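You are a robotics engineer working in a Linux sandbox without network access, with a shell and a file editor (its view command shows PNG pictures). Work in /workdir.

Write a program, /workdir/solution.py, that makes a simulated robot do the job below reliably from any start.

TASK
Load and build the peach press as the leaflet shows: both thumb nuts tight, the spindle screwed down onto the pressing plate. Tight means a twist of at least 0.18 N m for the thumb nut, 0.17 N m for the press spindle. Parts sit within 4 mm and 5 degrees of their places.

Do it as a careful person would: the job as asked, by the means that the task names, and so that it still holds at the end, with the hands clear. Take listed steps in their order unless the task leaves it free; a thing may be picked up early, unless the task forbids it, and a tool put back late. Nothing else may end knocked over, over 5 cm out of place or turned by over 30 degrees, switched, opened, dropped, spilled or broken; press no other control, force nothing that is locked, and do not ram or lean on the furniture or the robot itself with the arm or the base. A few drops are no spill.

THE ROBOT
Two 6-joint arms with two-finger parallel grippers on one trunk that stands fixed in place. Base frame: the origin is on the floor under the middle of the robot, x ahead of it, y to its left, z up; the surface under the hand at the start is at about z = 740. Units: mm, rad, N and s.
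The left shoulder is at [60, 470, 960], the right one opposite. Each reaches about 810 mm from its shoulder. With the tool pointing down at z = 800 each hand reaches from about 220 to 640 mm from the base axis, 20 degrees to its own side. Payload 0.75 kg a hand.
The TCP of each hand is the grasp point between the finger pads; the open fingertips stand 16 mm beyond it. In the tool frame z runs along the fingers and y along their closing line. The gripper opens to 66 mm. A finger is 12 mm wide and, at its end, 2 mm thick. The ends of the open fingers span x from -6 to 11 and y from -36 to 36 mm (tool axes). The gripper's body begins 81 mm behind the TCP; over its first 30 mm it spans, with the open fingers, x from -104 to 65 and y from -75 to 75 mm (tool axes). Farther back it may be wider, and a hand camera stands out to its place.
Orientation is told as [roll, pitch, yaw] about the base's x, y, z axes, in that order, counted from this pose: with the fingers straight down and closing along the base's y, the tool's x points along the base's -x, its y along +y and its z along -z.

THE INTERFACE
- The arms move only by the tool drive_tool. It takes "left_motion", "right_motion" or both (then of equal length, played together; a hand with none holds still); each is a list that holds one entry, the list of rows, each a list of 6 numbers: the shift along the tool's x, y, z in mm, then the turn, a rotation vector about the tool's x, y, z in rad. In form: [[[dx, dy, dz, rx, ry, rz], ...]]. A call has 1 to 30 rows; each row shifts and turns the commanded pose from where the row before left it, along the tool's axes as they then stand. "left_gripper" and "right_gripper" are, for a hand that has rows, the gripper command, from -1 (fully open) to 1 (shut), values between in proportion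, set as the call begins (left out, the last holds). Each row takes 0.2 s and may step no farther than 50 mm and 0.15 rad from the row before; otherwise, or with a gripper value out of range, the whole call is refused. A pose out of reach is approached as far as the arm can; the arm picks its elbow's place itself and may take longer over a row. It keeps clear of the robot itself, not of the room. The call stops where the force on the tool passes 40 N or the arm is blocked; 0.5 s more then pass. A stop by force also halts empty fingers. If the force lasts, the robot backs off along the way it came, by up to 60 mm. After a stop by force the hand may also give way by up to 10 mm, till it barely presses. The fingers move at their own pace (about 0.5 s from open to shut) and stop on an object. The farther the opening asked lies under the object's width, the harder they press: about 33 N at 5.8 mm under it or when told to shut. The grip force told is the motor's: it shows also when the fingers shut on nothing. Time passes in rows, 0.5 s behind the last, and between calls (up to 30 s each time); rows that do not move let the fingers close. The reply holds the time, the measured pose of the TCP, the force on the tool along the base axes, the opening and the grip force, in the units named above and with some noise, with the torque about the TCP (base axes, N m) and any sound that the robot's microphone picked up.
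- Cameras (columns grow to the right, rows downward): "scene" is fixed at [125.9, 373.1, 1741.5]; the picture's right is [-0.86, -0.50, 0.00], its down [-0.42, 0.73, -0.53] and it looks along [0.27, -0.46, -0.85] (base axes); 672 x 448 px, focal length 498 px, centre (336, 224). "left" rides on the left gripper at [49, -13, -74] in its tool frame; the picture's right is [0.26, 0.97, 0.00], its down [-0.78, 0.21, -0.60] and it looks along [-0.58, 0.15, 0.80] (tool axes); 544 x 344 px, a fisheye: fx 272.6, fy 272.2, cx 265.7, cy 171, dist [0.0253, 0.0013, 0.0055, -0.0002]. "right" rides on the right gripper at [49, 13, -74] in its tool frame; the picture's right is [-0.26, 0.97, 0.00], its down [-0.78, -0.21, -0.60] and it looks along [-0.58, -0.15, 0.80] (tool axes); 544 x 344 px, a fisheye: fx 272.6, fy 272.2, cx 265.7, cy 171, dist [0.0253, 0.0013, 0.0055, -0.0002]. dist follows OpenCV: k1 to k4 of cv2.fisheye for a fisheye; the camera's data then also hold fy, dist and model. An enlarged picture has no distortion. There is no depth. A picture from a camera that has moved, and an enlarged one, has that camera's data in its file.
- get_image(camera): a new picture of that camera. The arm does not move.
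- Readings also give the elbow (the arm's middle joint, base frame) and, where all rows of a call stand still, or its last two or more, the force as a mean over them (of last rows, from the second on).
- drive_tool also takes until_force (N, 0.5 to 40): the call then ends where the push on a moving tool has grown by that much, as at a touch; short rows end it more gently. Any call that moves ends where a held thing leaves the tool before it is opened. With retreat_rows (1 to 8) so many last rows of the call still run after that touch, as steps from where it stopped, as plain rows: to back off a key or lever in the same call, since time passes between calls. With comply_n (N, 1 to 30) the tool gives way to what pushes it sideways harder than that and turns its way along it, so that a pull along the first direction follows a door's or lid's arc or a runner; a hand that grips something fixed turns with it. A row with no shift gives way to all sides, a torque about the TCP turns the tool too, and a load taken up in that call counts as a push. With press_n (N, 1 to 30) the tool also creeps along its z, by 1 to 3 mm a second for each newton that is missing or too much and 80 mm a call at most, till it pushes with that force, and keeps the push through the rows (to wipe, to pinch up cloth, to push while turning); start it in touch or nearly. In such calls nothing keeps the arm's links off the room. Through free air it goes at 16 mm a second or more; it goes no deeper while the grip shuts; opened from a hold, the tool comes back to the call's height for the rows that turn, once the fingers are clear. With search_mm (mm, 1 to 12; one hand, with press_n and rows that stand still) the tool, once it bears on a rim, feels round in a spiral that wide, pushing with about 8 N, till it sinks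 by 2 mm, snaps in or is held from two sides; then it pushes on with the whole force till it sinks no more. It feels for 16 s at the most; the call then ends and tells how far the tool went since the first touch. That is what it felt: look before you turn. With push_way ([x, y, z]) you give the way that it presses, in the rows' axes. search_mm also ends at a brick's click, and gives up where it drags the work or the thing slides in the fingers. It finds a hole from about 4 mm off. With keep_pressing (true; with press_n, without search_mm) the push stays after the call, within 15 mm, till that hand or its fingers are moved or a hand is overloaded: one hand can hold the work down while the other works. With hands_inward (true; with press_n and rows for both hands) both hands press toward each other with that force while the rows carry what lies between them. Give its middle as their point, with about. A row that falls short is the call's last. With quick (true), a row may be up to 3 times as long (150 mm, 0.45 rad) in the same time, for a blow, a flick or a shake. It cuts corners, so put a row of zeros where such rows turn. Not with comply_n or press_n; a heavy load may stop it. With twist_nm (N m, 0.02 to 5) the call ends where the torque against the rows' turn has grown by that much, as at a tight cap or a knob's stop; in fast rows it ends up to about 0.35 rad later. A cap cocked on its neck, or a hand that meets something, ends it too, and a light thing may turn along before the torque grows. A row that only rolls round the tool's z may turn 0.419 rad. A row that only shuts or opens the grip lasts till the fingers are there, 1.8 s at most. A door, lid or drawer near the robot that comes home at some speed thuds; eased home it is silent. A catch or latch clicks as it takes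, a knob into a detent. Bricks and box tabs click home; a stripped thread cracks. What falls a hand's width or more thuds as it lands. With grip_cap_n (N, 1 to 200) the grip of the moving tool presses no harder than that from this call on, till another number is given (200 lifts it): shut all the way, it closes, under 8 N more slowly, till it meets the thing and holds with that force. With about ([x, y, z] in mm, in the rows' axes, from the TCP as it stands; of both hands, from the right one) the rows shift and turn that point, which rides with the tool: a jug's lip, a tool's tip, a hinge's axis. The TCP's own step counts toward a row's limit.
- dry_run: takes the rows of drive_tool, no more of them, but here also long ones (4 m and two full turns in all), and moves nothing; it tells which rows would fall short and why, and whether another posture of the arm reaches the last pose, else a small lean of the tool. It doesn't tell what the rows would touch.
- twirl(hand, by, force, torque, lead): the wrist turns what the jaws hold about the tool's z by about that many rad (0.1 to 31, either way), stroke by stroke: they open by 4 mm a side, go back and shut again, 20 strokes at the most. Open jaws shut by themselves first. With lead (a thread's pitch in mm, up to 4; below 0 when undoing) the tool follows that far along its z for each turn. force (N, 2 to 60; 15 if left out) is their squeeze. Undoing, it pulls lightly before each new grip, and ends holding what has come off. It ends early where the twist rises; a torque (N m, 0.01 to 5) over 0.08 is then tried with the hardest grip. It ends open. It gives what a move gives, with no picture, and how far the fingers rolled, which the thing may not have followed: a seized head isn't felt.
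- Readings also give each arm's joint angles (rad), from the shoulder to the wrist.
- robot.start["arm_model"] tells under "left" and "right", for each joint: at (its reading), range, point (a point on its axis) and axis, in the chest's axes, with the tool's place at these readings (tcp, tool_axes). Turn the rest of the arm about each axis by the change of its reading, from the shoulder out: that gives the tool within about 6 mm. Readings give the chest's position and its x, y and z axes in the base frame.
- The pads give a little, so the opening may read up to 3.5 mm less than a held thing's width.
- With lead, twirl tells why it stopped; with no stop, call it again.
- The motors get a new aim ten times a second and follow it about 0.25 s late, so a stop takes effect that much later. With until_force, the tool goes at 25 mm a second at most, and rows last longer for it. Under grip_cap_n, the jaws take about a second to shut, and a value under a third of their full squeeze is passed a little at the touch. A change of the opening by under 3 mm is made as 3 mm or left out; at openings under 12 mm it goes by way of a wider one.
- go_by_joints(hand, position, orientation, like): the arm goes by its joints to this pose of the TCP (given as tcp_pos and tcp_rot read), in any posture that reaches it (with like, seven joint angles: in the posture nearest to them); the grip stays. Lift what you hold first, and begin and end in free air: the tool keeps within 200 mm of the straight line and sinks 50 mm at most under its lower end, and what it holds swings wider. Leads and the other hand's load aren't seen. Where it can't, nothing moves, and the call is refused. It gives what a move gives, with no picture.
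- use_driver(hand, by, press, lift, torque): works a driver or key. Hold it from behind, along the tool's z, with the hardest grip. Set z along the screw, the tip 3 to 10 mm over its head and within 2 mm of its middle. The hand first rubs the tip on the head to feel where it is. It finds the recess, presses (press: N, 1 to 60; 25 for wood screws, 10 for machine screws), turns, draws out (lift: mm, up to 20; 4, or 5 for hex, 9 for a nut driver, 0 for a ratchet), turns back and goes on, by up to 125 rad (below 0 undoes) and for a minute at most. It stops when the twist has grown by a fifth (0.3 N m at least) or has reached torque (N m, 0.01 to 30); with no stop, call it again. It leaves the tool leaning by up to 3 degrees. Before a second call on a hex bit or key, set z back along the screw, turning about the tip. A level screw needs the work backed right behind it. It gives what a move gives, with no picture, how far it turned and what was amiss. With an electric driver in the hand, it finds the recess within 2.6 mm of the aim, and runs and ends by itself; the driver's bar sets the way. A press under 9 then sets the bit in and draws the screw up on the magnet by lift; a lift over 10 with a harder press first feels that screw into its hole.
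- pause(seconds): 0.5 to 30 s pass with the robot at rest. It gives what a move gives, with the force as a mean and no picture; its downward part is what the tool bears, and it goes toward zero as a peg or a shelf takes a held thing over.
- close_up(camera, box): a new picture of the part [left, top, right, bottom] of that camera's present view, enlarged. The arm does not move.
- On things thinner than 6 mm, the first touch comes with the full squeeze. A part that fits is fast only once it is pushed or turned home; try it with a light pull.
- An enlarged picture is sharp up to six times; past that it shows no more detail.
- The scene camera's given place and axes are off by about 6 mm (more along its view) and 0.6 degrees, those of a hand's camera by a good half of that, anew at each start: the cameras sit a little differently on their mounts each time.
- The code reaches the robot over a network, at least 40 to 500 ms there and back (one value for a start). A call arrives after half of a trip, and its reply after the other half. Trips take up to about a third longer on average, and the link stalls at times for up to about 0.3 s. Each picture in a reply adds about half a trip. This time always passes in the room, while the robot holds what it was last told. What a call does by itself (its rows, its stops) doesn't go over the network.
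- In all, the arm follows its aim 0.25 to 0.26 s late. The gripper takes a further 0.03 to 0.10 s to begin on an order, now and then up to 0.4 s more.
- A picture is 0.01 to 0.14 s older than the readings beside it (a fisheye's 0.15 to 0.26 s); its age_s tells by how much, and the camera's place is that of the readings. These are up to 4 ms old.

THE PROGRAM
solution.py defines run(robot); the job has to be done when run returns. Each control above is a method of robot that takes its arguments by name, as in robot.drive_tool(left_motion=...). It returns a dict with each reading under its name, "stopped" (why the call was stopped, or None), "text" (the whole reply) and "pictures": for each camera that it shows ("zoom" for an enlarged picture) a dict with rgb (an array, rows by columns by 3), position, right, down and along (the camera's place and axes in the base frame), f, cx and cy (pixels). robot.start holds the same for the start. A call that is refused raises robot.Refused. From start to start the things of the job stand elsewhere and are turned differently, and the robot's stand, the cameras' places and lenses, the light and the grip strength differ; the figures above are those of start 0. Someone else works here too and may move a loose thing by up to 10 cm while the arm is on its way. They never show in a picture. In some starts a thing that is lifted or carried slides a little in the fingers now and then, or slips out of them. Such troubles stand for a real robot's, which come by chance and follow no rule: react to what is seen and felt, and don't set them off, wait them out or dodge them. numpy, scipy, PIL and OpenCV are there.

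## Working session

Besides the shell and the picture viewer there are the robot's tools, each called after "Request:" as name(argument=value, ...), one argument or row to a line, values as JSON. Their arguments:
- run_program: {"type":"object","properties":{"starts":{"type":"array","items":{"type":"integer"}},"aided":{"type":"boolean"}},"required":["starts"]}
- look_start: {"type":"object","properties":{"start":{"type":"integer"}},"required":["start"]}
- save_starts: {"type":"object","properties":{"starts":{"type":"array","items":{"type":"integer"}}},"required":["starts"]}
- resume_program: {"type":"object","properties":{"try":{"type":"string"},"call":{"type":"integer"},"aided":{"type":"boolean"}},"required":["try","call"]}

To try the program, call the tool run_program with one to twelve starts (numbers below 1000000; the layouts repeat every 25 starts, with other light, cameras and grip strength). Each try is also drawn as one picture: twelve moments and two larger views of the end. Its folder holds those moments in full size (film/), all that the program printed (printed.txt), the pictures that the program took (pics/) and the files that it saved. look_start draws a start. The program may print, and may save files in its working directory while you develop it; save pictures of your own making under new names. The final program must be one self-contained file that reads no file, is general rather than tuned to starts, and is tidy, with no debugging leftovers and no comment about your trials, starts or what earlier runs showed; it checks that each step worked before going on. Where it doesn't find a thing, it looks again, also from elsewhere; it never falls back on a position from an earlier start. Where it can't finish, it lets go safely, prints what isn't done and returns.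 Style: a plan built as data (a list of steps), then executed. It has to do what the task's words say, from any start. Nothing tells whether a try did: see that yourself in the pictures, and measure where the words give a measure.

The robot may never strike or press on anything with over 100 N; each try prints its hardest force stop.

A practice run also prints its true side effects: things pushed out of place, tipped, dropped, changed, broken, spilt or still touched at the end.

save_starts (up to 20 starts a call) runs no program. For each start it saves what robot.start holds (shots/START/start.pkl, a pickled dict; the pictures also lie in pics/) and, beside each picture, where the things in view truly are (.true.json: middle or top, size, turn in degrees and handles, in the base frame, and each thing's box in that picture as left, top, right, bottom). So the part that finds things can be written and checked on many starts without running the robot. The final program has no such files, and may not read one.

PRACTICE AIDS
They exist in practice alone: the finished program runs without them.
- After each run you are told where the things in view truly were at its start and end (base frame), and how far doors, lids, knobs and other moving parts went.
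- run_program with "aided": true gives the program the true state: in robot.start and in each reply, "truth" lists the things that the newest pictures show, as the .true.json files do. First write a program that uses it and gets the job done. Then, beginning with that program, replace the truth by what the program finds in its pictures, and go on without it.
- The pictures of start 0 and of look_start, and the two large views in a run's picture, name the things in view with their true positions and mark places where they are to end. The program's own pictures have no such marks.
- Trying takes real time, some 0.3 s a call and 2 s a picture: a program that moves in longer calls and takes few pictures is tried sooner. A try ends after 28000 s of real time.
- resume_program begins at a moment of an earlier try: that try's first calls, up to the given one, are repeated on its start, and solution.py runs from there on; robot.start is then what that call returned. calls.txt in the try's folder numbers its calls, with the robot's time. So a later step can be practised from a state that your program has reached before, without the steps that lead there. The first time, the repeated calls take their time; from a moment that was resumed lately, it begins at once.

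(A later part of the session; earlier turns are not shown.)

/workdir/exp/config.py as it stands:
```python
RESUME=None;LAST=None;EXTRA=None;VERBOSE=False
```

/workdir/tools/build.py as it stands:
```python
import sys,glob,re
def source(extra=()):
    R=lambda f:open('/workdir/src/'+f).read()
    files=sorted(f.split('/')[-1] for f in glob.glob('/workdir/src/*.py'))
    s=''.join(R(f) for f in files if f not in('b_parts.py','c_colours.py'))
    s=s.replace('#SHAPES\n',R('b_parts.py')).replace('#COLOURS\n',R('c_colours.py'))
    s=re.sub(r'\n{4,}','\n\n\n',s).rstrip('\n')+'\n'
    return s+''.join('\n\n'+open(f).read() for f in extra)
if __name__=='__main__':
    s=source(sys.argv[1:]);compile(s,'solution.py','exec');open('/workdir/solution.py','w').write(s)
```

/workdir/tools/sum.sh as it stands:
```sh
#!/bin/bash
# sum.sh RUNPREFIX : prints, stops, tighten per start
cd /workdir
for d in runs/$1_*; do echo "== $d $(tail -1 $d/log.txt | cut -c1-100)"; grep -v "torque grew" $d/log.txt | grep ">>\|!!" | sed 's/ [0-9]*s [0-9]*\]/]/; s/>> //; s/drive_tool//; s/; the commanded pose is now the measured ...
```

```bash
cd /workdir && cat src/d_arm.py src/e_room.py src/g_grips.py
```

```text
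# ---------------------------------------------------------------- the arms

OPEN = 66.0
FRICTION_BAND = np.array([0.15, 1.1, 0.35, 0.2, 0.2, 0.28]) * DEG
FINE_JOINTS = np.array([[0, 0, 0, 1, 1, 1], [1, 0, 0, 1, 1, 1], [0, 0, 1, 1, 1, 1], [1, 0, 1, 1, 1, 1], [1, 1, 1, 1, 1, 1]])
ERROR_SIZES = np.array([np.array([1.2, 0.4, 0.4, 3.0, 1.6, 2.0]) * DEG,
                        [5.0, 2.0, 1.0, 0.4 * DEG, 0.4 * DEG, 0.0],
                        [3.0, 3.0, 3.5, 0.25 * DEG, 0.25 * DEG, 0.25 * DEG]])


def camera_pose(picture):
    pose = shift(*picture['position'])
    axes = np.array([picture['right'], picture['down'], picture['along']], float).T
    pose[:3, :3] = Rotation.from_matrix(axes).as_matrix()
    return pose


class Arm:
    """One arm with its gripper and camera. Joints are as read, poses are the calibrated ones."""

    def __init__(self, robot, side):
        self.robot, self.side, self.shoulder = robot, side, SHOULDERS[side]
        self.lens = robot.start['pictures'][side]
        self.root = self.given_root = shift(*self.shoulder)
        self.errors, self.offsets = np.zeros(18), np.zeros(6)
        self.read(robot.start)
        self.given_mount = invert(self.tool()) @ camera_pose(self.lens)
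        self.mount, self.mount_doubt = self.given_mount, 6.0
        self.table_colour = None
        self.held, self.in_hand, self.grips = None, None, None
        self.aim = self.joints
        self.aim_known = False
        # How far the aim lies from the joints when their friction bears nothing.
        self.sag = np.array([0.0, -1.0, -0.2, 0.0, 0.0, 0.0]) * DEG

    def read(self, reply):
        tool = shift(*reply[self.side + '_tcp_pos'])
        tool[:3, :3] = Rotation.from_euler('xyz', reply[self.side + '_tcp_rot']).as_matrix()
        self.joints = arm_joints(self.given_root, tool @ DOWN)
        self.readings = reply[self.side + '_joint angles']
        self.opening = reply[self.side + '_opening']
        self.force = np.array(reply[self.side + '_ft_force'])
        self.torque = np.array(reply[self.side + '_ft_torque'])
        return reply

    def frames(self, joints):
        return arm_frames(self.root, joints + self.offsets)

    def tool(self, joints=None):
        return self.frames(self.joints if joints is None else joints)[-1]

    def given_tool(self, joints):
        """The tool's pose as the robot itself reckons it."""
        return arm_frames(self.given_root, joints)[-1]

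    def solve(self, tool):
        return arm_joints(self.root, tool) - self.offsets

    def correct(self, errors):
        """Takes on errors of the joints, the shoulder and the camera's mount, in units of ERROR_SIZES."""
        joints, root, mount = np.reshape(errors, (3, 6)) * ERROR_SIZES
        self.errors, self.offsets, self.root = np.array(errors), joints, self.given_root @ pose_of(root)
        self.mount = shift(*mount[:3]) @ self.given_mount @ pose_of(np.r_[0, 0, 0, mount[3:]])

    def look(self, points=None):
        """A picture, taken at rest, that holds the points; without points, a wide one of the table below."""
        for _ in range(4):
            before = self.tool()
            self.read(self.robot.pause(seconds=0.5))
            if length(before[:3, 3] - self.tool()[:3, 3]) < 0.8:
                break
        box = [116, 0, 416, 110] if points is None else self.box_around(points)
        return View(self.robot.close_up(camera=self.side, box=box)['pictures']['zoom'], self)

    def box_around(self, points):
        seen = carry(invert(self.tool() @ self.mount), points)
        rays = np.clip(seen[:, :2] / np.maximum(seen[:, 2:], 10), -1.1, 1.1)
        middle, half = (rays.min(0) + rays.max(0)) / 2, max(np.ptp(rays, axis=0).max() / 2, 0.17)
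        ends = middle + np.array([[-half, 0], [half, 0]])
        angle = np.arctan(length(ends))[:, None]
        bent = angle * (1 + sum(k * angle ** (2 * i + 2) for i, k in enumerate(self.lens['dist'])))
        pixels = unit(ends) * bent * [self.lens['f'], self.lens['fy']] + [self.lens['cx'], self.lens['cy']]
        height, width = self.lens['rgb'].shape[:2]
        row = int(np.clip(pixels[:, 1].mean(), 20, height - 20))
        return [int(np.clip(pixels[0, 0], 0, width - 60)), row - 20, int(np.clip(pixels[1, 0], 60, width)), row + 20]

    def take_aim(self):
        """Makes the commanded pose known again. The hand has to be in free air."""
        self.aim = self.joints + self.sag
        tool = self.given_tool(self.aim)
        angles = Rotation.from_matrix((tool @ DOWN)[:3, :3]).as_euler('xyz')
        self.read(self.robot.go_by_joints(hand=self.side, position=tool[:3, 3].tolist(),
                                          orientation=angles.tolist(), like=list(self.readings)))
        self.aim_known = True

    def steps(self, aims):
        tools = self.given_tool(aims)
        return step_of(invert(tools[:-1]) @ tools[1:])

    def short_rows(self, aims):
        """Splits the steps between aims that are longer than a row may be."""
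        aims = np.vstack([self.aim, aims])
        steps = self.steps(aims)
        rolling = length(steps[:, 3:5]) < 1e-5
        sizes = np.maximum(length(steps[:, :3]) / 48, length(steps[:, 3:]) / np.where(rolling, 0.41, 0.145))
        return np.vstack([np.linspace(start, end, int(size) + 2)[1:] for start, end, size in zip(aims, aims[1:], sizes)])

    def drive(self, aims, **options):
        """Commands one row for each set of joint angles; tells whether all of them ran."""
        aims = self.short_rows(aims)
        for first in range(0, len(aims), 30):
            batch = np.vstack([self.aim, aims[first:first + 30]])
            rows = np.round(self.steps(batch), 7).tolist()
            reply = self.read(self.robot.drive_tool(**{self.side + '_motion': [rows]}, **options))
            self.aim = batch[-1]
            if reply['stopped'] or any('out of reach' in key for key in reply):
                self.aim, self.aim_known = self.joints, False
                if self.held and 'left the tool' in str(reply['stopped']):
                    raise Slipped(f'the {self.drop(fallen=True).name} slipped out of the fingers')
                return False
        return True

    def drop(self, fallen=False):
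        """Stops counting the held thing as part of the hand."""
        thing, self.held = self.held, None
        thing.pose, thing.fallen = self.tool() @ self.in_hand, thing.fallen or fallen
        return thing

    def relax(self):
        """Takes the push off whatever the hand touches."""
        self.drive(np.array([(self.aim + self.joints + self.sag) / 2, self.joints + self.sag]))

    def grip(self, opening, squeeze=200.0):
        command = {self.side + '_gripper': float(np.clip(1 - 2 * opening / OPEN, -1, 1))}
        self.drive(np.array([self.aim] * (1 if squeeze > 30 else 8)), grip_cap_n=squeeze, **command)

    def roll(self, angle, feed=0.0, stride=0.4, **options):
        """Turns the tool about its z, while it goes forward by `feed` mm."""
        share = np.linspace(0, 1, int(abs(angle) / stride) + 2)[1:]
        tools = self.given_tool(self.aim) @ shift(z=share * feed) @ turn('z', share * angle)
        return self.drive(arm_joints(self.given_root, tools), **options)

    def twist(self):
        """The torque that opposes a forward roll, with the wrist's friction in it."""
        return -self.torque @ self.tool()[:3, 2]

    def follow(self, path, pace=30.0, **options):
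        """Runs through joint angles at about `pace` mm a row, leading each joint by its friction."""
        path = np.vstack([self.joints, path])
        moving = np.clip(np.diff(path, axis=0) / (0.05 * DEG), -1, 1)
        aims = np.vstack([self.aim, path[1:] + self.sag + moving * FRICTION_BAND])
        steps = self.steps(aims)
        spent = np.cumsum(np.r_[0, np.maximum(length(steps[:, :3]), 300 * length(steps[:, 3:])) + 1e-6])
        marks = np.linspace(0, spent[-1], int(spent[-1] / pace) + 2)[1:]
        rows = np.stack([np.interp(marks, spent, column) for column in aims.T], -1)
        if not self.drive(np.vstack([rows, rows[-1]]), **options):
            return False
        sliding = (np.abs(moving[-1]) == 1) & (np.abs(path[-1] - path[len(path) * 2 // 3 - 1]) > FRICTION_BAND)
        self.sag += sliding * 0.6 * np.clip(path[-1] - self.joints, -0.7 * DEG, 0.7 * DEG)
        return True

    def straight(self, goal, pace=15.0, **options):
        """Moves the tool along a straight line."""
        step = step_of(invert(self.tool()) @ goal)
        count = int(max(length(step[:3]), 200 * length(step[3:])) / 10) + 1
        return self.follow(self.solve(between(self.tool(), goal, count)), pace, **options)

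    def settle(self, goal, riding=np.eye(4), across=0.5, upright=1.0, spin=2 * DEG, tries=10):
        """Brings a frame that rides with the tool to the goal, by the lightest joints that can do it."""
        scale = np.array([across, across, upright, 1.2 * DEG, 1.2 * DEG, spin])

        def miss(joints):
            now = self.tool(joints) @ riding
            return np.concatenate([goal[:3, 3] - now[..., :3, 3], step_of(goal @ invert(now))[..., 3:]], -1) / scale

        def size(error):
            return max(length(error[:2]), abs(error[2]), length(error[3:]))

        for _ in range(tries):
            error = miss(self.joints)
            if size(error) < 1 and abs(self.aim - self.joints - self.sag)[1] < FRICTION_BAND[1] / 2:
                return True
            slope = (error - miss(self.joints + 1e-4 * np.eye(6))).T / 1e-4
            for used in FINE_JOINTS:
                part = slope * used
                wanted = np.linalg.solve(part.T @ part + np.eye(6) / (3 * DEG) ** 2, part.T @ error)
                if size(error - part @ wanted) < 0.85:
                    break
            wanted *= min(1, 2 * DEG / np.abs(wanted).max())
            reversing = (wanted * (self.aim - self.joints - self.sag) < 0) & (np.abs(wanted) > 0.05 * DEG)
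            aim = self.aim + 0.7 * wanted + reversing * np.sign(wanted) * FRICTION_BAND
            before, aim[1] = self.joints[1], self.joints[1] + wanted[1] + self.sag[1]
            pulse = aim + np.sign(wanted) * FRICTION_BAND * (np.arange(6) == 1)
            if not self.drive(np.array([(self.aim + pulse) / 2, pulse, pulse, aim] if used[1] else [aim])):
                return False
            self.sag[1] += used[1] * 0.5 * np.clip(before + wanted[1] - self.joints[1], -DEG, DEG)
        return size(miss(self.joints)) < 1

# ---------------------------------------------------------------- room to move

# Cuts through a finger along the tool's z: (z, least x, greatest x, thickness).
FINGER = [(14.5, -3, 8, 3), (11, -4.5, 9.5, 4.5), (6, -6, 11, 6.5), (0, -8, 13, 9), (-9, -12, 16, 13),
          (-19, -16, 19, 18), (-31, -21, 22, 22), (-45, -27, 27, 27), (-60, -27, 27, 28)]


def hand_spheres(opening):
    """Spheres (x, y, z, radius) that fill the gripper, the fingertips first and with the least to spare."""
    spheres = [(x, side * (opening + thick) / 2, z, thick / 2) for z, low, high, thick in FINGER for side in (-1, 1)
               for x in (low + thick / 2, (low + high) / 2, high - thick / 2)]
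    spheres += [(x, y, -83, 15) for x in (-9, 9) for y in range(-66, 67, 22)]
    spheres += [(48, y, -82, 20) for y in (-18, 0, 18)]
    spheres += [(x, y, -114, 24) for x in (-102, -84) for y in (-13, 13)]
    spheres += [(0, 0, z, 33) for z in (-140, -170, -200)] + [(-20, 0, -110, 30), (-60, 0, -114, 27)]
    spheres = np.array(spheres, float)
    spheres[:, 3] += np.interp(spheres[:, 2], [-80, -20, 5], [4, 1.5, 0])
    return spheres


TIP_SPHERES = 36
UPPER_ARM_SPHERES = np.array([(0, 0, 0, 55), (ELBOW_OFFSET, 0, 0, 50)])
FOREARM_SPHERES = np.array([(0, 0, -back, 34) for back in range(0, 241, 40)], float)


def arm_spheres(arm, joints, hand):
    """The centres and the radii of the spheres of a hand and of its arm."""
    links = list(zip(arm.frames(joints), (UPPER_ARM_SPHERES, FOREARM_SPHERES, hand)))[::-1]
    return (np.concatenate([carry(frame, spheres[:, :3]) for frame, spheres in links], -2),
            np.concatenate([spheres[:, 3] for _, spheres in links]))


class Room:
    """The table and all that is known to stand on it."""

    def __init__(self, arms, things):
        self.arms, self.things = arms, things
        self.front, self.right = 300.0, -610.0
        self.floor = TABLE + 265

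    def others(self, *left_out):
        return [thing for thing in self.things if thing.pose is not None and thing not in left_out]

    def resting_places(self, thing, low, high, raised):
        """The places in a rectangle where a thing could lie: on the table beside the other parts, or on top of things."""
        places, others = patch(thing.shape, low, high, TABLE), self.others(thing)
        margin = 0.3 * min(thing.shape.radius, 30)
        if raised:
            levels = spots([0], [0], 0) + np.arange(150, 0, -4)[:, None] * [0, 0, 1]
            borne = gap_to(others, places[:, None] + levels, margin) < margin
            return (places + levels[borne.argmax(1)] - [0, 0, margin - 2])[borne.any(1)]
        parts = [other for other in others if thing.shape in GRIPS and other.shape not in TRAYS]
        parts += [Thing('', BEHIND_LEAFLET, other.pose) for other in others if other.shape is LEAFLET]
        return places[gap_to(parts, places + [0, 0, 8], margin) > margin]

    def bears(self, thing, pose):
        """Whether a thing in a pose touches the table or another thing."""
        points = carry(pose, thing.shape.creases[:, 0])
        return min(points[:, 2].min() - TABLE, gap_to(self.others(thing), points, 6).min()) < 6

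    def bed(self, thing):
        """Slides a thing along the line of sight onto what bears it, as one picture tells distance poorly."""
        shape, others = thing.shape, self.others(thing)
        rest = min(thing.rests, key=lambda pose: (round(abs(lean(pose) - lean(thing.pose)) / 0.4), pose[2, 3]))
        if shape not in GRIPS or abs(lean(rest) - lean(thing.pose)) > 0.08 + shape.wobble:
            return
        column = shift(*thing.middle[:2], TABLE + np.arange(PEDESTAL) + 0.5)[:, :3, 3]
        ground = TABLE + sum((tray.distance(column) < 0).sum() for tray in others if tray.shape in (DISH, BOARD))
        points = carry(thing.pose, shape.creases[::3, 0])
        if (shape.wobble < 0.02 and ground > TABLE) or all(other.distance(points).min() > 4 for other in others):
            axis, pivot = unit(np.cross([0, 0, 1], thing.pose[:3, 2])), shift(*thing.middle)
            levelled = pivot @ pose_of(np.r_[0, 0, 0, axis * (lean(rest) - lean(thing.pose))]) @ invert(pivot)
            sight = thing.middle - thing.seen_from
            height = ground + carry(rest, shape.middle[None])[0, 2] - thing.middle[2]
            if abs(height) < 25:
                thing.pose = shift(*sight * height / sight[2]) @ levelled @ thing.pose
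        elif lean(rest) < 0.1:
            backs = shift(*np.outer(unit(thing.seen_from - thing.middle), np.arange(0, 6, 0.5)))
            sunk = np.min([other.distance(carry(backs, points)).min(1) for other in others], 0)
            thing.pose = backs[np.minimum(sunk, 0).argmax()] @ thing.pose

    @contextmanager
    def minding(self, arm, joints):
        """Counts an arm that stands still in a posture among the things."""
        spheres = np.column_stack(arm_spheres(arm, joints, hand_spheres(arm.opening)))
        self.things.append(Thing('arm', Shape([Balls(spheres)]), shift()))
        try:
            yield
        finally:
            self.things.pop()

    def gaps(self, arm, joints, opening=None, left_out=()):
        """How far each of an arm's spheres is from all else; with no opening given, the hand is taken as it is."""
        hand = hand_spheres(arm.opening if opening is None else opening)
        if opening is None and arm.held:
            load = carry(arm.in_hand, arm.held.shape.creases[::3, 0])
            hand, left_out = np.vstack([hand, np.c_[load, np.zeros(len(load))]]), [arm.held, *left_out]
        centres, radii = arm_spheres(arm, joints, hand)
        x, y, z = np.moveaxis(centres, -1, 0)
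        trunk = corner_distance(x - 178, z - 828)
        column = corner_distance(np.hypot(x - arm.shoulder[0], y - arm.shoulder[1]) - 110, z - 900)
        things = gap_to(self.others(*left_out), centres, radii + 30)
        least = np.minimum.reduce([z - self.floor, y - self.right + 20, trunk, column, things])
        return np.minimum(least - radii, 30.0)

    def clearance(self, arm, joints, opening=None, left_out=()):
        return self.gaps(arm, joints, opening, left_out).min(-1)

    def way_up(self, arm, joints, extra):
        """The postures straight up from one, to `extra` mm over where the hand is in the open, if the arm can."""
        path = arm.solve(shift(z=np.arange(0, 241, 10)) @ arm.tool(joints))
        gaps = self.clearance(arm, path)
        fine = (joint_margin(path) > -0.1) & (gaps > min(gaps[0] - 1, 5))
        fine[1:] &= np.abs(np.diff(path, axis=0)).max(1) < 0.2
        fine[0] = True
        path, gaps = path[np.minimum.accumulate(fine)], gaps[np.minimum.accumulate(fine)]
        return path[:np.argmax(np.minimum(gaps, 19)) + 1 + extra // 10]

    def arc(self, arm, start, goal):
        """A way through the joint angles, raised at the shoulder by as much as it takes to be clear."""
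        share = np.linspace(0, 1, 61)[:, None]
        ends = self.clearance(arm, np.array([start, goal])) - 2
        for lift in np.array([0, 2, 4, 7, 10, 14, 20, 30, 42, 56]) * DEG:
            for wait in (0.0, 0.15, 0.25) if lift else (0.0,):
                progress = np.clip((share - wait) / (1 - 2 * wait), 0, 1)
                path = start + (goal - start) * (3 - 2 * progress) * progress ** 2
                path[:, 1:2] -= lift * np.sin(np.pi / 2 * np.minimum(4 * np.minimum(share, 1 - share), 1))
                places = arm.tool(path)[:, :3, 3]
                needed = np.minimum(ends[0] + 0.1 * length(places - places[0]),
                                    ends[1] + 0.1 * length(places - places[-1]))
                if path[:, 1].min() > JOINT_LOW[1] and (self.clearance(arm, path) >= np.minimum(needed, 22)).all():
                    return path[1:]
        return None

    def way(self, arm, goal, headroom):
        """The three legs of a way to a posture: straight up into the open, across, and straight down."""
        first = [int(np.clip(TABLE + 60 + headroom - arm.tool(end)[2, 3], 0, headroom)) for end in (arm.joints, goal)]
        for extra_up, extra_down in (first, (0, 0), (30, 30), (0, 80), (80, 0), (80, 80), (160, 160)):
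            up, down = self.way_up(arm, arm.joints, extra_up), self.way_up(arm, goal, extra_down)[::-1]
            across = self.arc(arm, up[-1], down[0])
            if across is not None:
                return up[1:], across, down[1:]
        return None

    def travel(self, arm, goal, must=True):
        """Takes the arm to a posture, a load on a low way; after a stop it goes on higher and more slowly."""
        for headroom, pace in ((0, 30) if arm.held else (40, 42), (80, 18), (240, 12)):
            legs = self.way(arm, goal, headroom)
            if legs is None:
                break
            if not arm.aim_known:
                arm.take_aim()
            if all(arm.follow(leg, min(pace, limit)) for leg, limit in zip(legs, (15, pace, 12)) if len(leg)):
                return True
            print(f'The {arm.side} arm was stopped on its way.')
        if must:
            raise Trouble(f'the {arm.side} arm has no clear way')
        return False

    def park(self, arm):
        posture = arm.solve(shift(*arm.shoulder + [320, 0, 125]) @ DOWN)
        if np.abs(arm.joints - posture).max() > 0.1:
            self.travel(arm, posture)

    def make_way(self, arm):
        for other in self.arms:
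            if other is not arm:
                self.park(other)

# ---------------------------------------------------------------- grips

STAND_OFF = 48.0
LINE_OF_SIGHT = unit(np.array([-49.0, 0, 74]))    # from the camera to the pads, in the tool's axes


def pinch(point, lowest, tilt, flip, roll=0.0):
    """A tool pose with the pads at a point, closing along y, and the fingertips down to z = lowest."""
    beyond = (point[2] - lowest - 5.5 * abs(np.sin(tilt))) / (np.cos(tilt) * np.cos(roll))
    return (shift(*point) @ turn('x', roll) @ pointing(0, tilt, flip)
            @ shift(-2 * min(abs(tilt) / 0.2, 1), 0, min(beyond, 16) - 16))


@dataclass
class Grips:
    """The ways to hold a shape, as (tool pose in the shape's frame, cost), and how to work the fingers."""
    ways: list
    width: float
    opening: float
    release: float
    squeeze: float = 200.0
    drop: float = 0.8       # from how high the thing is let go
    overhang: float = 0.0   # how much higher on the bare table, for the fingertips to stay off it
    sight: tuple = (0, 60)  # from how many degrees off its axis the hand's camera measures it well

    @cached_property
    def tools(self):
        return np.array([tool for tool, _ in self.ways])

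    @cached_property
    def costs(self):
        return np.array([cost for _, cost in self.ways])

    @cached_property
    def sight_costs(self):
        angle = np.arccos(-self.tools[:, 2, :3] @ LINE_OF_SIGHT) / DEG
        beyond = np.maximum(np.maximum(self.sight[0] - angle, angle - self.sight[1]), 0)
        return np.where(beyond < 22, (beyond / 12) ** 2, np.inf)


def pinches(point, lowest, tilts=(0, 12, 24, 34, 44), roll=0.0, cost=0.0):
    return [(pinch(point, lowest, tilt * DEG, flip, roll * DEG), cost + (tilt / 45) ** 2)
            for tilt in tilts for flip in (0, np.pi)]


def odd_pinches(point, depth, tilts, roll=0.0):
    """Grips from the side or the foot of a thing, with the fingertips `depth` mm beyond a point."""
    return [(shift(*point) @ turn('x', roll * DEG) @ pointing(0, tilt * DEG, flip) @ shift(-2, 0, depth - 16),
             abs(180 - tilt) / 30) for tilt in tilts for flip in (0, np.pi)]


EITHER_WAY = (0, 16, -16, 32, -32)
GRIPS = {
    PAN: Grips(pinches((0, 51.3, 19), 11, (*EITHER_WAY, 42, -42), roll=-20), width=2, opening=26, release=15),
    DRAIN: Grips(pinches((0, 0, 4), -2) + pinches((0, 0, 5), 1.2, (0, 12, 24), cost=3), 56, OPEN, 64, drop=3),
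    RING: Grips(pinches((0, 0, 9), 2.5), width=52, opening=64, release=OPEN, squeeze=3.5),
    DIVIDER: Grips(pinches((0, 0, 2.5), -3.5) + pinches((0, 0, 3), 1, (0, 12), cost=3), 56, OPEN, OPEN, overhang=4),
    SLEEVE: Grips(pinches((0, 31, 60), 51, EITHER_WAY) + pinches((0, 31, 60), 51, (46, -46), cost=3), 3, 20, 13),
    PRESSER: Grips(pinches((0, 0, 28), 20), width=22, opening=40, release=32),
    BAR: Grips([way for x in (0, 25, -25, 50, -50) for roll in (0, 14, -14)
                for way in pinches((x, 0, 9), 6 if roll else 3, (0, 15, 30, 42), roll, (x / 25) ** 2 + 2 * abs(roll) / 14)],
               width=30, opening=44, release=42),
    NUT: Grips(pinches((0, 0, 11), 3), width=30, opening=46, release=40, sight=(0, 48)),
    SPINDLE: Grips([(shift(z=69) @ pointing(0, tilt * DEG, flip) @ shift(-2 * (tilt > 0), 0, -back), (tilt + 12 * back) / 100)
                    for back in (4, 10) for tilt in (0, 30, 45, 60, 75, 90, 105, 120) for flip in (0, np.pi)],
                   width=48, opening=60, release=58, sight=(20, 60)),
}
# A thing that has fallen over is taken up by one of these, for the other hand to take it from there.
ODD_GRIPS = [
    (RING, Grips(odd_pinches((0, 0, 8), 7, [110, 130, 150]), 52, 64, 62, squeeze=3.5)),
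    (SLEEVE, Grips(odd_pinches((0, 31, 7), 5, [120, 132, 228, 240]), 3, 20, 13)),
    (PRESSER, Grips(odd_pinches((0, 0, 3.4), 6, [110, 130, 150, 170]), 56, OPEN, OPEN)),
    (BAR, Grips([way for x in (25, -25) for way in odd_pinches((x, 0, 8), 4, [140, 160, 180])], 30, 44, 42)),
    (BAR, Grips([way for x in (30, -30) for way in odd_pinches((x, 0, 8), 6, [140, 160, 180], 90)], 16, 32, 28)),
    (NUT, Grips(odd_pinches((0, 0, 11.2), 7, [118, 132]) + odd_pinches((0, 0, 11), 3.3, [145, 163, 180]), 30, 46, 40)),
    (SPINDLE, Grips(odd_pinches((0, 0, 68), 4, [135, 150]), 48, 60, 58)),
]
HOLES = {BAR: spots((0, *POSTS), [0], 16), NUT: spots([0], [0], 17)}


def likenesses(shape):
    """The turns after which a shape looks the same."""
    return turn('z', np.arange(0, 2 * np.pi - 1e-6, shape.symmetry or 15 * DEG))


def strain(joints):
    """The cost of a posture: near a joint's end, the stretched elbow or the straight wrist the arm is less exact."""
    margin = joint_margin(joints)
    cost = (3 * np.maximum(0.25 - margin, 0) + 2 * np.maximum(0.85 - joints[..., 2], 0)
            + 3 * np.maximum(0.65 - joints[..., 4], 0) + 0.08 * np.abs(joints[..., 3]) + 0.04 * np.abs(joints[..., 5]))
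    return np.where(margin > 0, cost, np.inf)


def work_postures(arm, tools, rise):
    """The postures met at a thing: gripping it, drawing the fingers away, and holding it `rise` mm higher."""
    return arm.solve(np.stack([tools @ shift(z=-back) for back in (0, 8, 22, STAND_OFF)] + [shift(z=rise) @ tools], -3))


def reach_costs(arm, tools, rise):
    joints = work_postures(arm, tools, rise)
    smooth = np.abs(joints - joints[..., :1, :]).max((-1, -2)) < 0.7
    return np.where(smooth, strain(joints).max(-1), np.inf)


def work_costs(room, arm, left_out, tools, opening, rise, graze=0.0):
    """The cost of working at each of the tool poses; infinite where the arm lacks more than `graze` mm of room."""
    costs = reach_costs(arm, tools, rise)
    possible = np.isfinite(costs)
    if possible.any():
        gaps = room.gaps(arm, work_postures(arm, tools[possible], rise), opening, left_out)
        tips, body = gaps[..., :TIP_SPHERES].min(-1), gaps[..., TIP_SPHERES:].min((-1, -2))
        lacking = np.maximum(np.maximum(-tips[:, 0], 1 - tips[:, 1:].min(1)), 0) + 2 * np.maximum(2 - body, 0)
        costs[possible] += (3 / (1 + tips[:, 1:].min(1).clip(0)) + 6 / (6 + tips[:, 3].clip(0)) + 8 / (4 + body.clip(0))
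                            + np.where(lacking > graze, np.inf, 4 * (lacking > 0) + 3 * lacking))
    return costs
```

```bash
cd /workdir && tools/sum.sh 051 130; cat exp/harness.py tools/dev.py
```

```text
== runs/051_start1 [1239 1714s 2027] == end
[908] first nut: tight at 0.38 N m [1066] second nut: tight at 0.38 N m [1236] press spindle: tight at 0.36 N m 
== runs/051_start11 [1111 1931s 2209] == end
[207] !!  ['stops so far: 1, the hardest at 40 N', 'stopped in row 4 (right hand): the force on the tool passed its limit at 40 N  [223] juice pan: looking for it again [485] press sleeve: no hold, trying again [807] first nut: tight at 0.37 N m [950] second nut: tight at 0.37 N m [1108] press spindle: tight at 0.45 N m 
== runs/051_start12 [968 1378s 1884] == end
[313] !!  ['stopped in row 6 (left hand): the held thing left the tool'] [313] press sleeve: the press sleeve slipped out of the fingers [315] press sleeve: looking for it again [659] first nut: tight at 0.37 N m [806] second nut: tight at 0.38 N m [965] press spindle: tight at 0.40 N m 
== runs/051_start15 [1051 1714s 2134] == end
[239] !!  ['stopped in row 6 (right hand): the held thing left the tool'] [239] first peach ring: the first peach ring slipped out of the fingers [241] first peach ring: looking for it again [718] first nut: tight at 0.38 N m [890] second nut: tight at 0.38 N m [1048] press spindle: tight at 0.55 N m 
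== runs/051_start17 [1109 1611s 2009] == end
[92] first nut: looking for it again [776] first nut: tight at 0.39 N m [926] second nut: tight at 0.39 N m [1106] press spindle: tight at 0.46 N m 
== runs/051_start18 [1389 1828s 2284] == end
[188] juice pan: the juice pan could not be lined up with its place [205] juice pan: looking for it again [255] juice pan: it does not go down, trying again [273] press base: looking for it again [315] juice pan: the juice pan could not be lined up with its place [331] juice pan: looking for it again [817] cross bar: looking for it again [1037] first nut: tight at 0.36 N m [1230] second nut: tight at 0.32 N m [1386] press spindle: tight at 0.36 N m 
== runs/051_start19 [1088 1985s 2330] == end
[734] first nut: tight at 0.36 N m [907] second nut: tight at 0.37 N m [1085] press spindle: tight at 0.46 N m 
== runs/051_start8 [1275 1787s 2086] == end
[207] !!  ['stops so far: 1', 'stopped in row 18 (left hand): the arm was blocked'] [279] drain plate: the drain plate cannot be put down there as it is held [293] drain plate: looking for it again [313] drain plate: the drain plate cannot be put down there as it is held [327] drain plate: looking for it again [352] drain plate: the drain plate cannot be put down there as it is held [367] drain plate: looking for it again [729] cross bar: looking for it again [926] first nut: tight at 0.36 N m [1116] second nut: tight at 0.32 N m [1272] press spindle: tight at 0.39 N m 
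# ---- development harness
import pickle,os,time,traceback,sys
np.set_printoptions(precision=1,suppress=True,linewidth=200)
exec(open('/workdir/exp/config.py').read())
class Spy:
    def __init__(s,r,n0=0): s.r=r;s.n=n0;s.start=r.start;s.Refused=r.Refused;s.truth=[];s.t=0;s.last=None
    def __getattr__(s,k):
        f=getattr(s.r,k)
        def g(**a):
            s.n+=1;r=f(**a);s.t=r.get('t',s.t);s.last=r
            sd=next((x for x in('left','right') if x+'_motion' in a or a.get('hand')==x),None)
            if sd and sd+'_tcp_pos' in r:
                fr=sys._getframe(1);nm=[]
                while fr and len(nm)<5:
                    if fr.f_code.co_name not in('drive','<genexpr>') and fr.f_code.co_name not in nm:nm.append(fr.f_code.co_name)
                    fr=fr.f_back
                with open('trace.txt','a') as ff:builtins.print(s.n,f'{s.t:.0f}',sd[0],'<'.join(nm[:3]),len(a[sd+'_motion'][0]) if sd+'_motion' in a else 'J',np.round(r[sd+'_tcp_pos'],1).tolist(),np.round(np.array(r[sd+'_joint angles'])[[0,1,3,4,5,6]],2).tolist(),'F',np.round(r[sd+'_ft_force']).astype(int).tolist(),'o',r[sd+'_opening'],'STOP' if r.get('stopped') else '',file=ff)
            if k=='close_up':
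                t=r.get('truth');s.truth=(t['things'] if isinstance(t,dict) else t) or []
            if r.get('stopped') or any('out of reach' in x for x in r) or k in('twirl',) or 'sound' in r['text'].lower() or 'heard' in r['text'].lower():
                log('!!',k,[l for l in r['text'].split('\n') if not l.startswith(('left_','right_','chest','t:','left joints','right joints'))])
            return r
        return g
SPY=None;T0=time.time();JOB=None;FITS=[]
import builtins
def log(*a):
    with open('log.txt','a') as f:builtins.print(f'[{SPY.n} {SPY.t:.0f}s {time.time()-T0:.0f}]',*a,file=f)
def print(*a):log('>>',*a)
def shape_name(sh): return next((k for k,v in globals().items() if k.isupper() and isinstance(v,Shape) and v.solids is sh.solids),'PRESS')
_fit=fit
def fit(view,shape,guess,spread,others=(),pivot=None):
    r=_fit(view,shape,guess,spread,others,pivot);who=sys._getframe(1).f_code.co_name
    who=sys._getframe(2).f_code.co_name if who in('refit','fit_held') else who
    if who in('find','<listcomp>','calibrate'):return r
    n=shape_name(shape);d=step_of(invert(guess)@r.pose);m=carry(r.pose,shape.middle[None])[0]
    tr=min(SPY.truth,key=lambda t:length(np.array(t['centre'])-m),default=None)
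    log(f'  {who} {n} e{r.edges:.2f} p{r.paint:.2f} s{r.share:.2f} moved',d[:3],d[3:]/DEG,('truth '+str(m-tr['centre'])) if tr and length(m-tr['centre'])<30 else '')
    if not hasattr(view,'im'):view.im=view.rgb.copy();view.n=SPY.n
    k=Sketch(view,shape,r.pose,others)
    for u,w in k.pixels(r.pose,k.edges[:,0]):
        if abs(u)<2000 and abs(w)<2000:cv2.circle(view.im,(int(u*16),int(w*16)),14,(0,255,255) if n in('PRESS','BASE') else (255,0,255),-1,cv2.LINE_AA,4)
    cv2.imwrite(f'ov{view.n:04d}.jpg',view.im[...,::-1])
    FITS.append(dict(n=SPY.n,who=who,name=n,guess=guess,spread=spread,pose=r.pose,cam=view.pose,tool=view.tool,side=view.arm.side,opening=view.opening,f=view.focal,c=view.centre,mount=view.arm.mount,colour=view.arm.table_colour,png=cv2.imencode('.png',view.rgb)[1],others=[(shape_name(o.shape),o.pose) for o in others],seated={t.name:p for t,p in JOB.press.seated.items()}))
    return r
_settle=Arm.settle
def settle(self,goal,riding=np.eye(4),*a,**k):
    n=SPY.n;ok=_settle(self,goal,riding,*a,**k);now=self.tool()@riding
    if VERBOSE:log('    settle',ok,SPY.n-n,now[:3,3]-goal[:3,3],step_of(now@invert(goal))[3:]/DEG,'F',self.force)
    return ok
Arm.settle=settle
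_survey=Scout.survey;VIEWS=[]
def survey(self,st):
    v=_survey(self,st);VIEWS.extend(dict(side=x.arm.side,joints=x.joints,f=x.focal,c=x.centre,png=cv2.imencode('.png',x.rgb)[1]) for x in v);return v
Scout.survey=survey
_grip=Arm.grip
def grip(self,opening,*a,**k):
    _grip(self,opening,*a,**k)
    if opening==0:log('  grip',self.side,self.opening,SPY.last[self.side+'_grasp_force'],'tilt',round((np.pi-lean(self.tool()))/DEG),'q',np.round(self.joints,2).tolist())
Arm.grip=grip
_look=Arm.look
def look(self,*a):
    n=SPY.n;v=_look(self,*a)
    if JOB.press.seated:watch('look')
    return v
Arm.look=look
_straight=Arm.straight
def straight(self,goal,*a,**k):
    ok=_straight(self,goal,*a,**k)
    if sys._getframe(1).f_code.co_name=='pull':log('    pull',ok,self.tool()[:3,3],goal[:3,3],'F',self.force,self.opening)
    return ok
Arm.straight=straight
WATCH=globals().get('WATCH',False);KNOWN={}
def watch(tag,pic=False):
    if pic:
        t=SPY.get_image(camera='scene').get('truth');t=(t['things'] if isinstance(t,dict) else t) or []
    else:t=SPY.truth
    out=[]
    for x in t:
        if x['name'] in('leaflet','thumb nut','press spindle') or length(np.array(x['centre'][:2])-JOB.base.pose[:2,3])>12:continue
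        k=x['name'].split()[-2 if 'plate' in x['name'] else -1]+(str(int(x['centre'][2]>783)) if 'ring' in x['name'] else '');v=(*map(int,x['centre']),int(x['yaw']),x['tilt'])
        if KNOWN.get(k)!=v:out.append(f'{k}{v}'.replace(' ',''))
        KNOWN[k]=v
    if out:log('  ~',tag,*out)
_stroke=Screwing.stroke
def stroke(self):
    watch('before',WATCH);t=_stroke(self);log('  stroke',t,'left',round(self.left_to_go(),1),self.arm.force);watch('after',WATCH);return t
Screwing.stroke=stroke
_tighten=Screwing.tighten
def tighten(self):
    n=SPY.n;TW.clear();t=_tighten(self);log('  tighten',round(t,2),SPY.n-n,'left',round(self.left_to_go(),1),' '.join(f'{100*a:.0f}/{100*(b-TW[0][1]):.0f}' for a,b in TW));return t
TW=[];_twist=Arm.twist
def twist(self):
    t=_twist(self);TW.append((t,self.joints[5]));return t
Arm.twist=twist
Screwing.tighten=tighten
def state(job,i):
    return dict(i=i,n=SPY.n,arms=[{k:v for k,v in a.__dict__.items() if k not in('robot','held','grips')}|{'held':a.held and a.held.name} for a in job.arms],poses={k:t.pose for k,t in job.named.items()},seated={t.name:p for t,p in job.press.seated.items()},room=(job.room.front,job.room.right,job.room.floor))
def restore(robot,S):
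    st=dict(robot.r.start);st['pictures']={a['side']:a['lens'] for a in S['arms']}
    for a in S['arms']:
        for k,v in(('_tcp_pos',[400,0,1000]),('_tcp_rot',[0,0,0]),('_opening',66),('_ft_force',[0]*3),('_ft_torque',[0]*3),('_joint angles',[0]*7)):st.setdefault(a['side']+k,v)
    robot.start=st;job=Job(robot)
    for a,d in zip(job.arms,S['arms']):a.__dict__.update(d);a.held=d['held'] and job.named[d['held']]
    for k,p in S['poses'].items():job.named[k].pose=p
    for k,p in S['seated'].items():job.named[k].pose=job.base.pose@p;job.press.add(job.named[k])
    job.room.front,job.room.right,job.room.floor=S['room'];return job
def run(robot):
    global SPY,JOB
    SPY=Spy(robot);first=0
    if RESUME:
        S=pickle.load(open(f'/workdir/runs/{RESUME[0]}/state{RESUME[1]}.pkl','rb'));SPY.n=S['n'];job=restore(SPY,S);first=S['i']
    else:job=Job(SPY)
    JOB=job
    try:
        for i,(title,action,details) in list(enumerate(PLAN))[first:LAST]:
            log('==',i,title);action(job,**details);pickle.dump(state(job,i+1),open(f'state{i+1}.pkl','wb'))
            if i==0:
                pickle.dump(VIEWS,open('survey.pkl','wb'));log('found','; '.join(f'{k} {t.middle.round().astype(int).tolist()}' for k,t in job.named.items()),job.room.front,job.room.right)
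        log('== end')
        if EXTRA:exec(open(EXTRA).read(),dict(globals(),job=job,robot=SPY))
    except Exception as e:pickle.dump(state(job,-1),open('state99.pkl','wb'));log(''.join(l+'\n' for l in traceback.format_exc().split('\n') if 'File' in l or l[:1]!=' ')[-600:]);builtins.print('FAILED',i,repr(e)[:150])
    pickle.dump(FITS,open('fits.pkl','wb'));pickle.dump(VIEWS,open('survey.pkl','wb'))
import sys,glob,pickle,time,types
sys.path.insert(0,'/workdir/tools')
from build import source
from mont import mont
open('/workdir/tmp/lib.py','w').write(source());sys.path.insert(0,'/workdir/tmp')
from lib import *
np.set_printoptions(precision=2,suppress=True,linewidth=200)
DATA={int(f.split('start')[1].split('/')[0]):f for f in sorted(glob.glob('/workdir/runs/01[34]*/data.pkl'))}
def load(s,cal=True):
    D=pickle.load(open(DATA[s],'rb'));st=dict(D['start']);st['pictures']=D['lens'];st.setdefault('left_joint angles',[0]*7);st.setdefault('right_joint angles',[0]*7);rb=types.SimpleNamespace(start=st)
    arms={k:Arm(rb,k) for k in SHOULDERS};V=[]
    for sh in D['shots'][1:]:
        p=dict(sh['pic']);p['rgb']=cv2.imdecode(p['png'],1);a=arms[sh['side']];a.opening=sh['opening'];a.joints=arm_joints(a.given_root,camera_pose(p)@invert(a.given_mount));v=View(p,a);v.tag=sh['tag'];v.info=sh;V.append(v)
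    for a in arms.values():
        a.table_colour=table_colour([v for v in V if v.arm is a and v.tag=='survey'])
    if cal:
        C=pickle.load(open(f'/workdir/tmp/cal{s}.pkl','rb'))
        for k,a in arms.items():a.correct(C[k]);a.mount_doubt=1.
        D['base']=C['base']
    return D,arms,V
def truth(D,name): return [t for t in D['truth'] if t['name']==name]
def tpose(t): return shift(*t['centre'][:2],TABLE)@turn('z',t['yaw']*DEG)
def draw(v,shape,pose,s=1,others=(),im=None,col=(255,0,255)):
    if im is None: im=cv2.resize(v.rgb,None,fx=s,fy=s,interpolation=cv2.INTER_CUBIC)
    k=Sketch(v,shape,pose,others)
    for u,w in k.pixels(pose,k.edges[:,0]):
        if abs(u)<2000 and abs(w)<2000: cv2.circle(im,(int(((u+.5)*s-.5)*16),int(((w+.5)*s-.5)*16)),18,col,-1,cv2.LINE_AA,4)
    return im
NAMES={'press base':BASE,'juice pan':PAN,'drain plate':DRAIN,'peach ring':RING,'divider plate':DIVIDER,'press sleeve':SLEEVE,'pressing plate':PRESSER,'cross bar':BAR,'thumb nut':NUT,'press spindle':SPINDLE,'fruit dish':DISH,'plate board':BOARD,'spindle rest':REST,'leaflet':LEAFLET}
def job_at(run,i):
    S=pickle.load(open(f'/workdir/runs/{run}/state{i}.pkl','rb'));st={'pictures':{a['side']:a['lens'] for a in S['arms']}}
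    for a in S['arms']:
        for k,v in(('_tcp_pos',[400,0,1000]),('_tcp_rot',[0,0,0]),('_opening',66),('_ft_force',[0]*3),('_ft_torque',[0]*3),('_joint angles',[0]*7)):st[a['side']+k]=v
    job=Job(types.SimpleNamespace(start=st))
    for a,d in zip(job.arms,S['arms']):a.__dict__.update(d);a.held=d['held'] and job.named[d['held']]
    for k,p in S['poses'].items():job.named[k].pose=p
    for k,p in S['seated'].items():job.named[k].pose=job.base.pose@p;job.press.add(job.named[k])
    job.room.front,job.room.right,job.room.floor=S['room'];return job
def fit_view(F):
    a=types.SimpleNamespace(opening=F['opening'],joints=None,tool=lambda j=None:F['tool'],mount=F['mount'],mount_doubt=1.2,table_colour=F['colour'],side=F['side'])
    return View(dict(rgb=cv2.imdecode(F['png'],1),f=F['f'],cx=F['c'][0],cy=F['c'][1]),a)
def fits(run): return pickle.load(open(f'/workdir/runs/{run}/fits.pkl','rb'))
```

```bash
cd /workdir && d=runs/051_start8; awk -F'[][ ]' '$2>=150 && $2<=400' $d/log.txt | cut -c1-190; awk '$1>=200 && $1<=212' $d/trace.txt | cut -c1-200
```

```text
[160 280s 436]   recheck SPINDLE e0.70 p1.00 s1.00 moved [-0.8  0.4 -1.5] [ 1.8 -1.3  6.8] truth [ 1.2 -9.8 -0.2]
[166 294s 451]   recheck NUT e0.76 p1.00 s1.00 moved [-0.3  0.3  0.6] [-0. -0. -0.] truth [ 3.5 -8.2  1.1]
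[180 309s 459]   grip right 26.9 32.9 tilt 0 q [0.8, 0.54, 1.87, 0.06, 0.73, 0.09]
[184 314s 464]   measure_load NUT e0.83 p1.00 s0.66 moved [-0.2 -0.2  0.3] [-0.2  0.   0. ] truth [  3.  -11.   -0.5]
[184 314s 465]   measure_load NUT e0.84 p1.00 s0.66 moved [-0.3 -0.3  0.3] [-0.2  0.2 -0. ] truth [  3.  -11.   -0.4]
[194 326s 473]   recheck NUT e0.74 p0.97 s1.00 moved [ 0.1  0.6 -0.2] [-0.   0.1 -0. ] truth [  2.5 -11.    0.8]
[200 340s 486]   find_base BASE e0.74 p0.89 s0.82 moved [ 0.2 -0.3  0.7] [-0.   0.1 -0.1] truth [  5.5 -11.7   1.2]
[202 344s 487]     pull True [567.2  96.6 796.3] [570.4  95.1 802. ] F [-9.1  4.4  3.2] 44.1
[206 348s 489]   grip left 15.7 33.0 tilt 53 q [-0.45, 0.97, 1.18, -1.13, 0.8, 1.78]
[207 352s 493] !! drive_tool ['stops so far: 1', 'stopped in row 18 (left hand): the arm was blocked; the commanded pose is now the measured one']
[207 352s 493]     pull False [519.4  78.8 793.7] [351.4 -41.7 794.4] F [-1.3 -3.7 -0.9] 15.7
[208 358s 498]     pull True [371.3 -31.2 794.2] [348.8 -45.  794.4] F [ 3.  13.3 -0.5] 7.7
[218 374s 509] == 2 juice pan into the base
[224 387s 517]   recheck PAN e0.71 p0.95 s0.92 moved [1.5 0.3 0.4] [ 0.   0.2 -0. ] truth [ 9.7 -8.5  0.9]
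[234 397s 522]   grip left 3.5 33.2 tilt 25 q [-0.73, 0.87, 1.27, 0.02, 1.5, 2.13]
[240 410s 534]   measure_load PAN e0.72 p1.00 s0.61 moved [ 0.5  0.7 -0.3] [-0.1  0.2 -0.5] truth [ 3.6 -8.6 -1.1]
[240 410s 534]   measure_load PAN e0.71 p1.00 s0.61 moved [ 0.5  0.7 -0.3] [-0.   0.2 -0.3] truth [ 3.6 -8.6 -1.1]
[242 412s 537]   measure BASE e0.62 p0.38 s0.12 moved [0.9 0.3 0.5] [ 0.1 -0.1  0.3] truth [ 3.2 -8.9  1. ]
[257 425s 549]   measure_load PAN e0.73 p1.00 s0.61 moved [ 0.   0.  -0.1] [-0.2  0.  -0. ] truth [ 3.6 -8.5 -0.8]
[257 425s 549]   measure_load PAN e0.74 p1.00 s0.61 moved [ 0.   0.  -0.1] [-0.2  0.  -0. ] truth [ 3.6 -8.5 -0.8]
[262 432s 554]   measure BASE e0.87 p0.97 s0.15 moved [-0.6  0.3 -0.1] [ 0.1 -0.3 -0.3] truth [ 3.6 -9.7  0.4]
[262 432s 555]   is_seated PAN e0.73 p0.89 s0.89 moved [ 1.1  0.5 -0.3] [-0.   0.1 -0. ] truth [ 3.3 -9.1  0. ]
[262 432s 555] == 3 drain plate onto the pin
[268 442s 561]   ~ look base(408,-54,811,129,0) pan(407,-54,765,-54,0)
[268 442s 562]   recheck DRAIN e0.96 p1.00 s1.00 moved [0.3 1.1 2. ] [-0.  0.  0.] truth [ 10.9 -11.5   0.8]
[278 453s 568]   grip left 54.6 32.7 tilt 11 q [-0.2, 0.92, 1.06, -0.14, 1.18, -1.67]
[279 455s 569] >> drain plate: the drain plate cannot be put down there as it is held
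[282 461s 574]   measure_load DRAIN e0.90 p1.00 s0.88 moved [ 1.7 -0.1  1.7] [-0.2 -0.2  0.2] truth [14.  -7.2  1.6]
[282 461s 575]   measure_load DRAIN e0.91 p1.00 s0.88 moved [ 1.7 -0.1  1.8] [-0.2 -0.2  0.4] truth [14.  -7.2  1.7]
[291 472s 582]   recheck DRAIN e0.97 p0.96 s1.00 moved [-0.  -0.7  1.2] [-0.1  0.   0. ] truth [13.3 -7.3  1.5]
[293 474s 583] >> drain plate: looking for it again
[302 485s 590]   recheck DRAIN e0.97 p0.93 s1.00 moved [0.4 0.7 2.1] [0.  0.1 0. ] truth [13.3 -7.   1.9]
[312 496s 600]   grip left 54.6 33.0 tilt 12 q [0.19, 0.41, 2.19, 0.04, 0.8, -0.03]
[313 498s 601] >> drain plate: the drain plate cannot be put down there as it is held
[316 501s 605]   measure_load DRAIN e0.95 p1.00 s0.86 moved [-0.1 -0.1  1.9] [0.1 0.4 0. ] truth [13.5 -6.7  2.1]
[316 501s 605]   measure_load DRAIN e0.95 p1.00 s0.86 moved [-0.1 -0.1  1.9] [0.1 0.5 0. ] truth [13.5 -6.7  2.2]
[325 511s 612]   recheck DRAIN e0.96 p0.93 s1.00 moved [-0.3 -0.2  1. ] [ 0.   0.1 -0. ] truth [13.5 -7.3  1.2]
[327 513s 613] >> drain plate: looking for it again
[336 524s 620]   recheck DRAIN e0.96 p0.92 s1.00 moved [0.8 1.  1.8] [0.  0.1 0. ] truth [13.8 -7.2  1.6]
[351 539s 628]   grip left 54.6 32.7 tilt 11 q [0.2, 0.41, 2.2, 0.04, 0.78, -0.0]
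[352 541s 629] >> drain plate: the drain plate cannot be put down there as it is held
[355 544s 633]   measure_load DRAIN e0.91 p1.00 s0.87 moved [3.2 1.9 2. ] [ 0.2 -0.4 -0.1] truth [13.4 -7.2  2.3]
[355 544s 633]   measure_load DRAIN e0.91 p1.00 s0.87 moved [3.2 1.9 2. ] [ 0.2 -0.3 -0.3] truth [13.4 -7.2  2.3]
[365 555s 641]   recheck DRAIN e0.98 p0.90 s1.00 moved [ 0.1 -0.1  1.4] [ 0.   0.1 -0. ] truth [14.5 -7.4  1.2]
[367 557s 642] >> drain plate: looking for it again
[376 568s 649]   recheck DRAIN e0.94 p0.92 s1.00 moved [1.3 0.8 1.9] [0.  0.1 0. ] truth [14.6 -7.4  1.7]
[387 580s 656]   grip left 54.6 32.9 tilt 12 q [0.2, 0.42, 2.19, 0.04, 0.8, -0.03]
[392 592s 665]   measure_load DRAIN e0.91 p1.00 s0.86 moved [-0.5  0.9  1.7] [ 0.3  0.7 -0.1] truth [  5.5 -11.   -1.2]
[392 592s 665]   measure_load DRAIN e0.91 p1.00 s0.86 moved [-0.5  0.9  1.7] [ 0.4  0.7 -0.2] truth [  5.5 -11.   -1.1]
[394 594s 668]   measure PRESS e0.58 p0.38 s0.28 moved [-4.3  0.3 -0.8] [-0.1  0.3 -0.1] truth [  5.5 -12.9  -0.3]
[398 597s 672]   measure_load DRAIN e0.89 p1.00 s0.86 moved [-0. -0.  0.] [-0.1  0.  -0. ] truth [  6.  -13.1  -1.2]
[398 597s 672]   measure_load DRAIN e0.90 p1.00 s0.86 moved [-0. -0.  0.] [-0.1 -0.  -0. ] truth [  6.  -13.1  -1.2]
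[400 599s 674]   measure PRESS e0.59 p0.38 s0.27 moved [-1.2  0.4 -0.8] [0.  0.3 0.2] truth [  6.  -14.   -0.3]
201 342 l grip<pull<careful 1 [548.5, 125.5, 808.1] [0.39, 0.86, 1.32, 1.11, 0.85, -1.82] F [-7, 2, 3] o 44.1 
202 344 l follow<straight<pull 5 [551.9, 98.8, 789.2] [0.43, 0.95, 1.21, 1.1, 0.84, -1.77] F [-9, 4, 3] o 44.1 
203 345 l settle<pull<careful 4 [554.5, 91.9, 783.3] [0.44, 0.97, 1.18, 1.1, 0.82, -1.76] F [-1, 0, -1] o 44.1 
204 346 l settle<pull<careful 1 [555.4, 88.2, 784.0] [0.45, 0.97, 1.18, 1.11, 0.81, -1.76] F [-5, 3, 0] o 44.1 
205 347 l settle<pull<careful 1 [557.7, 86.3, 787.1] [0.45, 0.97, 1.18, 1.13, 0.8, -1.78] F [-3, 2, 0] o 44.1 
206 348 l grip<pull<careful 1 [557.4, 86.0, 787.2] [0.45, 0.97, 1.18, 1.13, 0.8, -1.78] F [-4, 3, 0] o 15.7 
207 352 l follow<straight<pull 30 [504.6, 75.5, 790.7] [0.55, 0.8, 1.54, 1.48, 0.56, -2.01] F [-1, -4, -1] o 15.7 STOP
208 358 l follow<straight<pull 27 [358.7, -34.8, 794.3] [0.91, 0.74, 1.7, 1.94, 0.41, -2.35] F [3, 13, 0] o 7.7 
209 359 l relax<pull<careful 2 [358.1, -35.5, 794.3] [0.91, 0.74, 1.7, 1.94, 0.42, -2.36] F [1, -7, -5] o 7.3 
210 360 l grip<let_go<pull 1 [362.2, -33.2, 794.8] [0.9, 0.74, 1.7, 1.94, 0.42, -2.37] F [1, -4, -5] o 43.4 
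211 362 l follow<straight<let_go 9 [358.6, 3.4, 837.3] [0.85, 0.57, 1.86, 1.94, 0.46, -2.42] F [4, -7, -5] o 43.4 
212 364 l grip<let_go<pull 1 [358.4, 4.1, 837.1] [0.85, 0.57, 1.87, 1.95, 0.46, -2.43] F [4, -6, -5] o 65.5 
```

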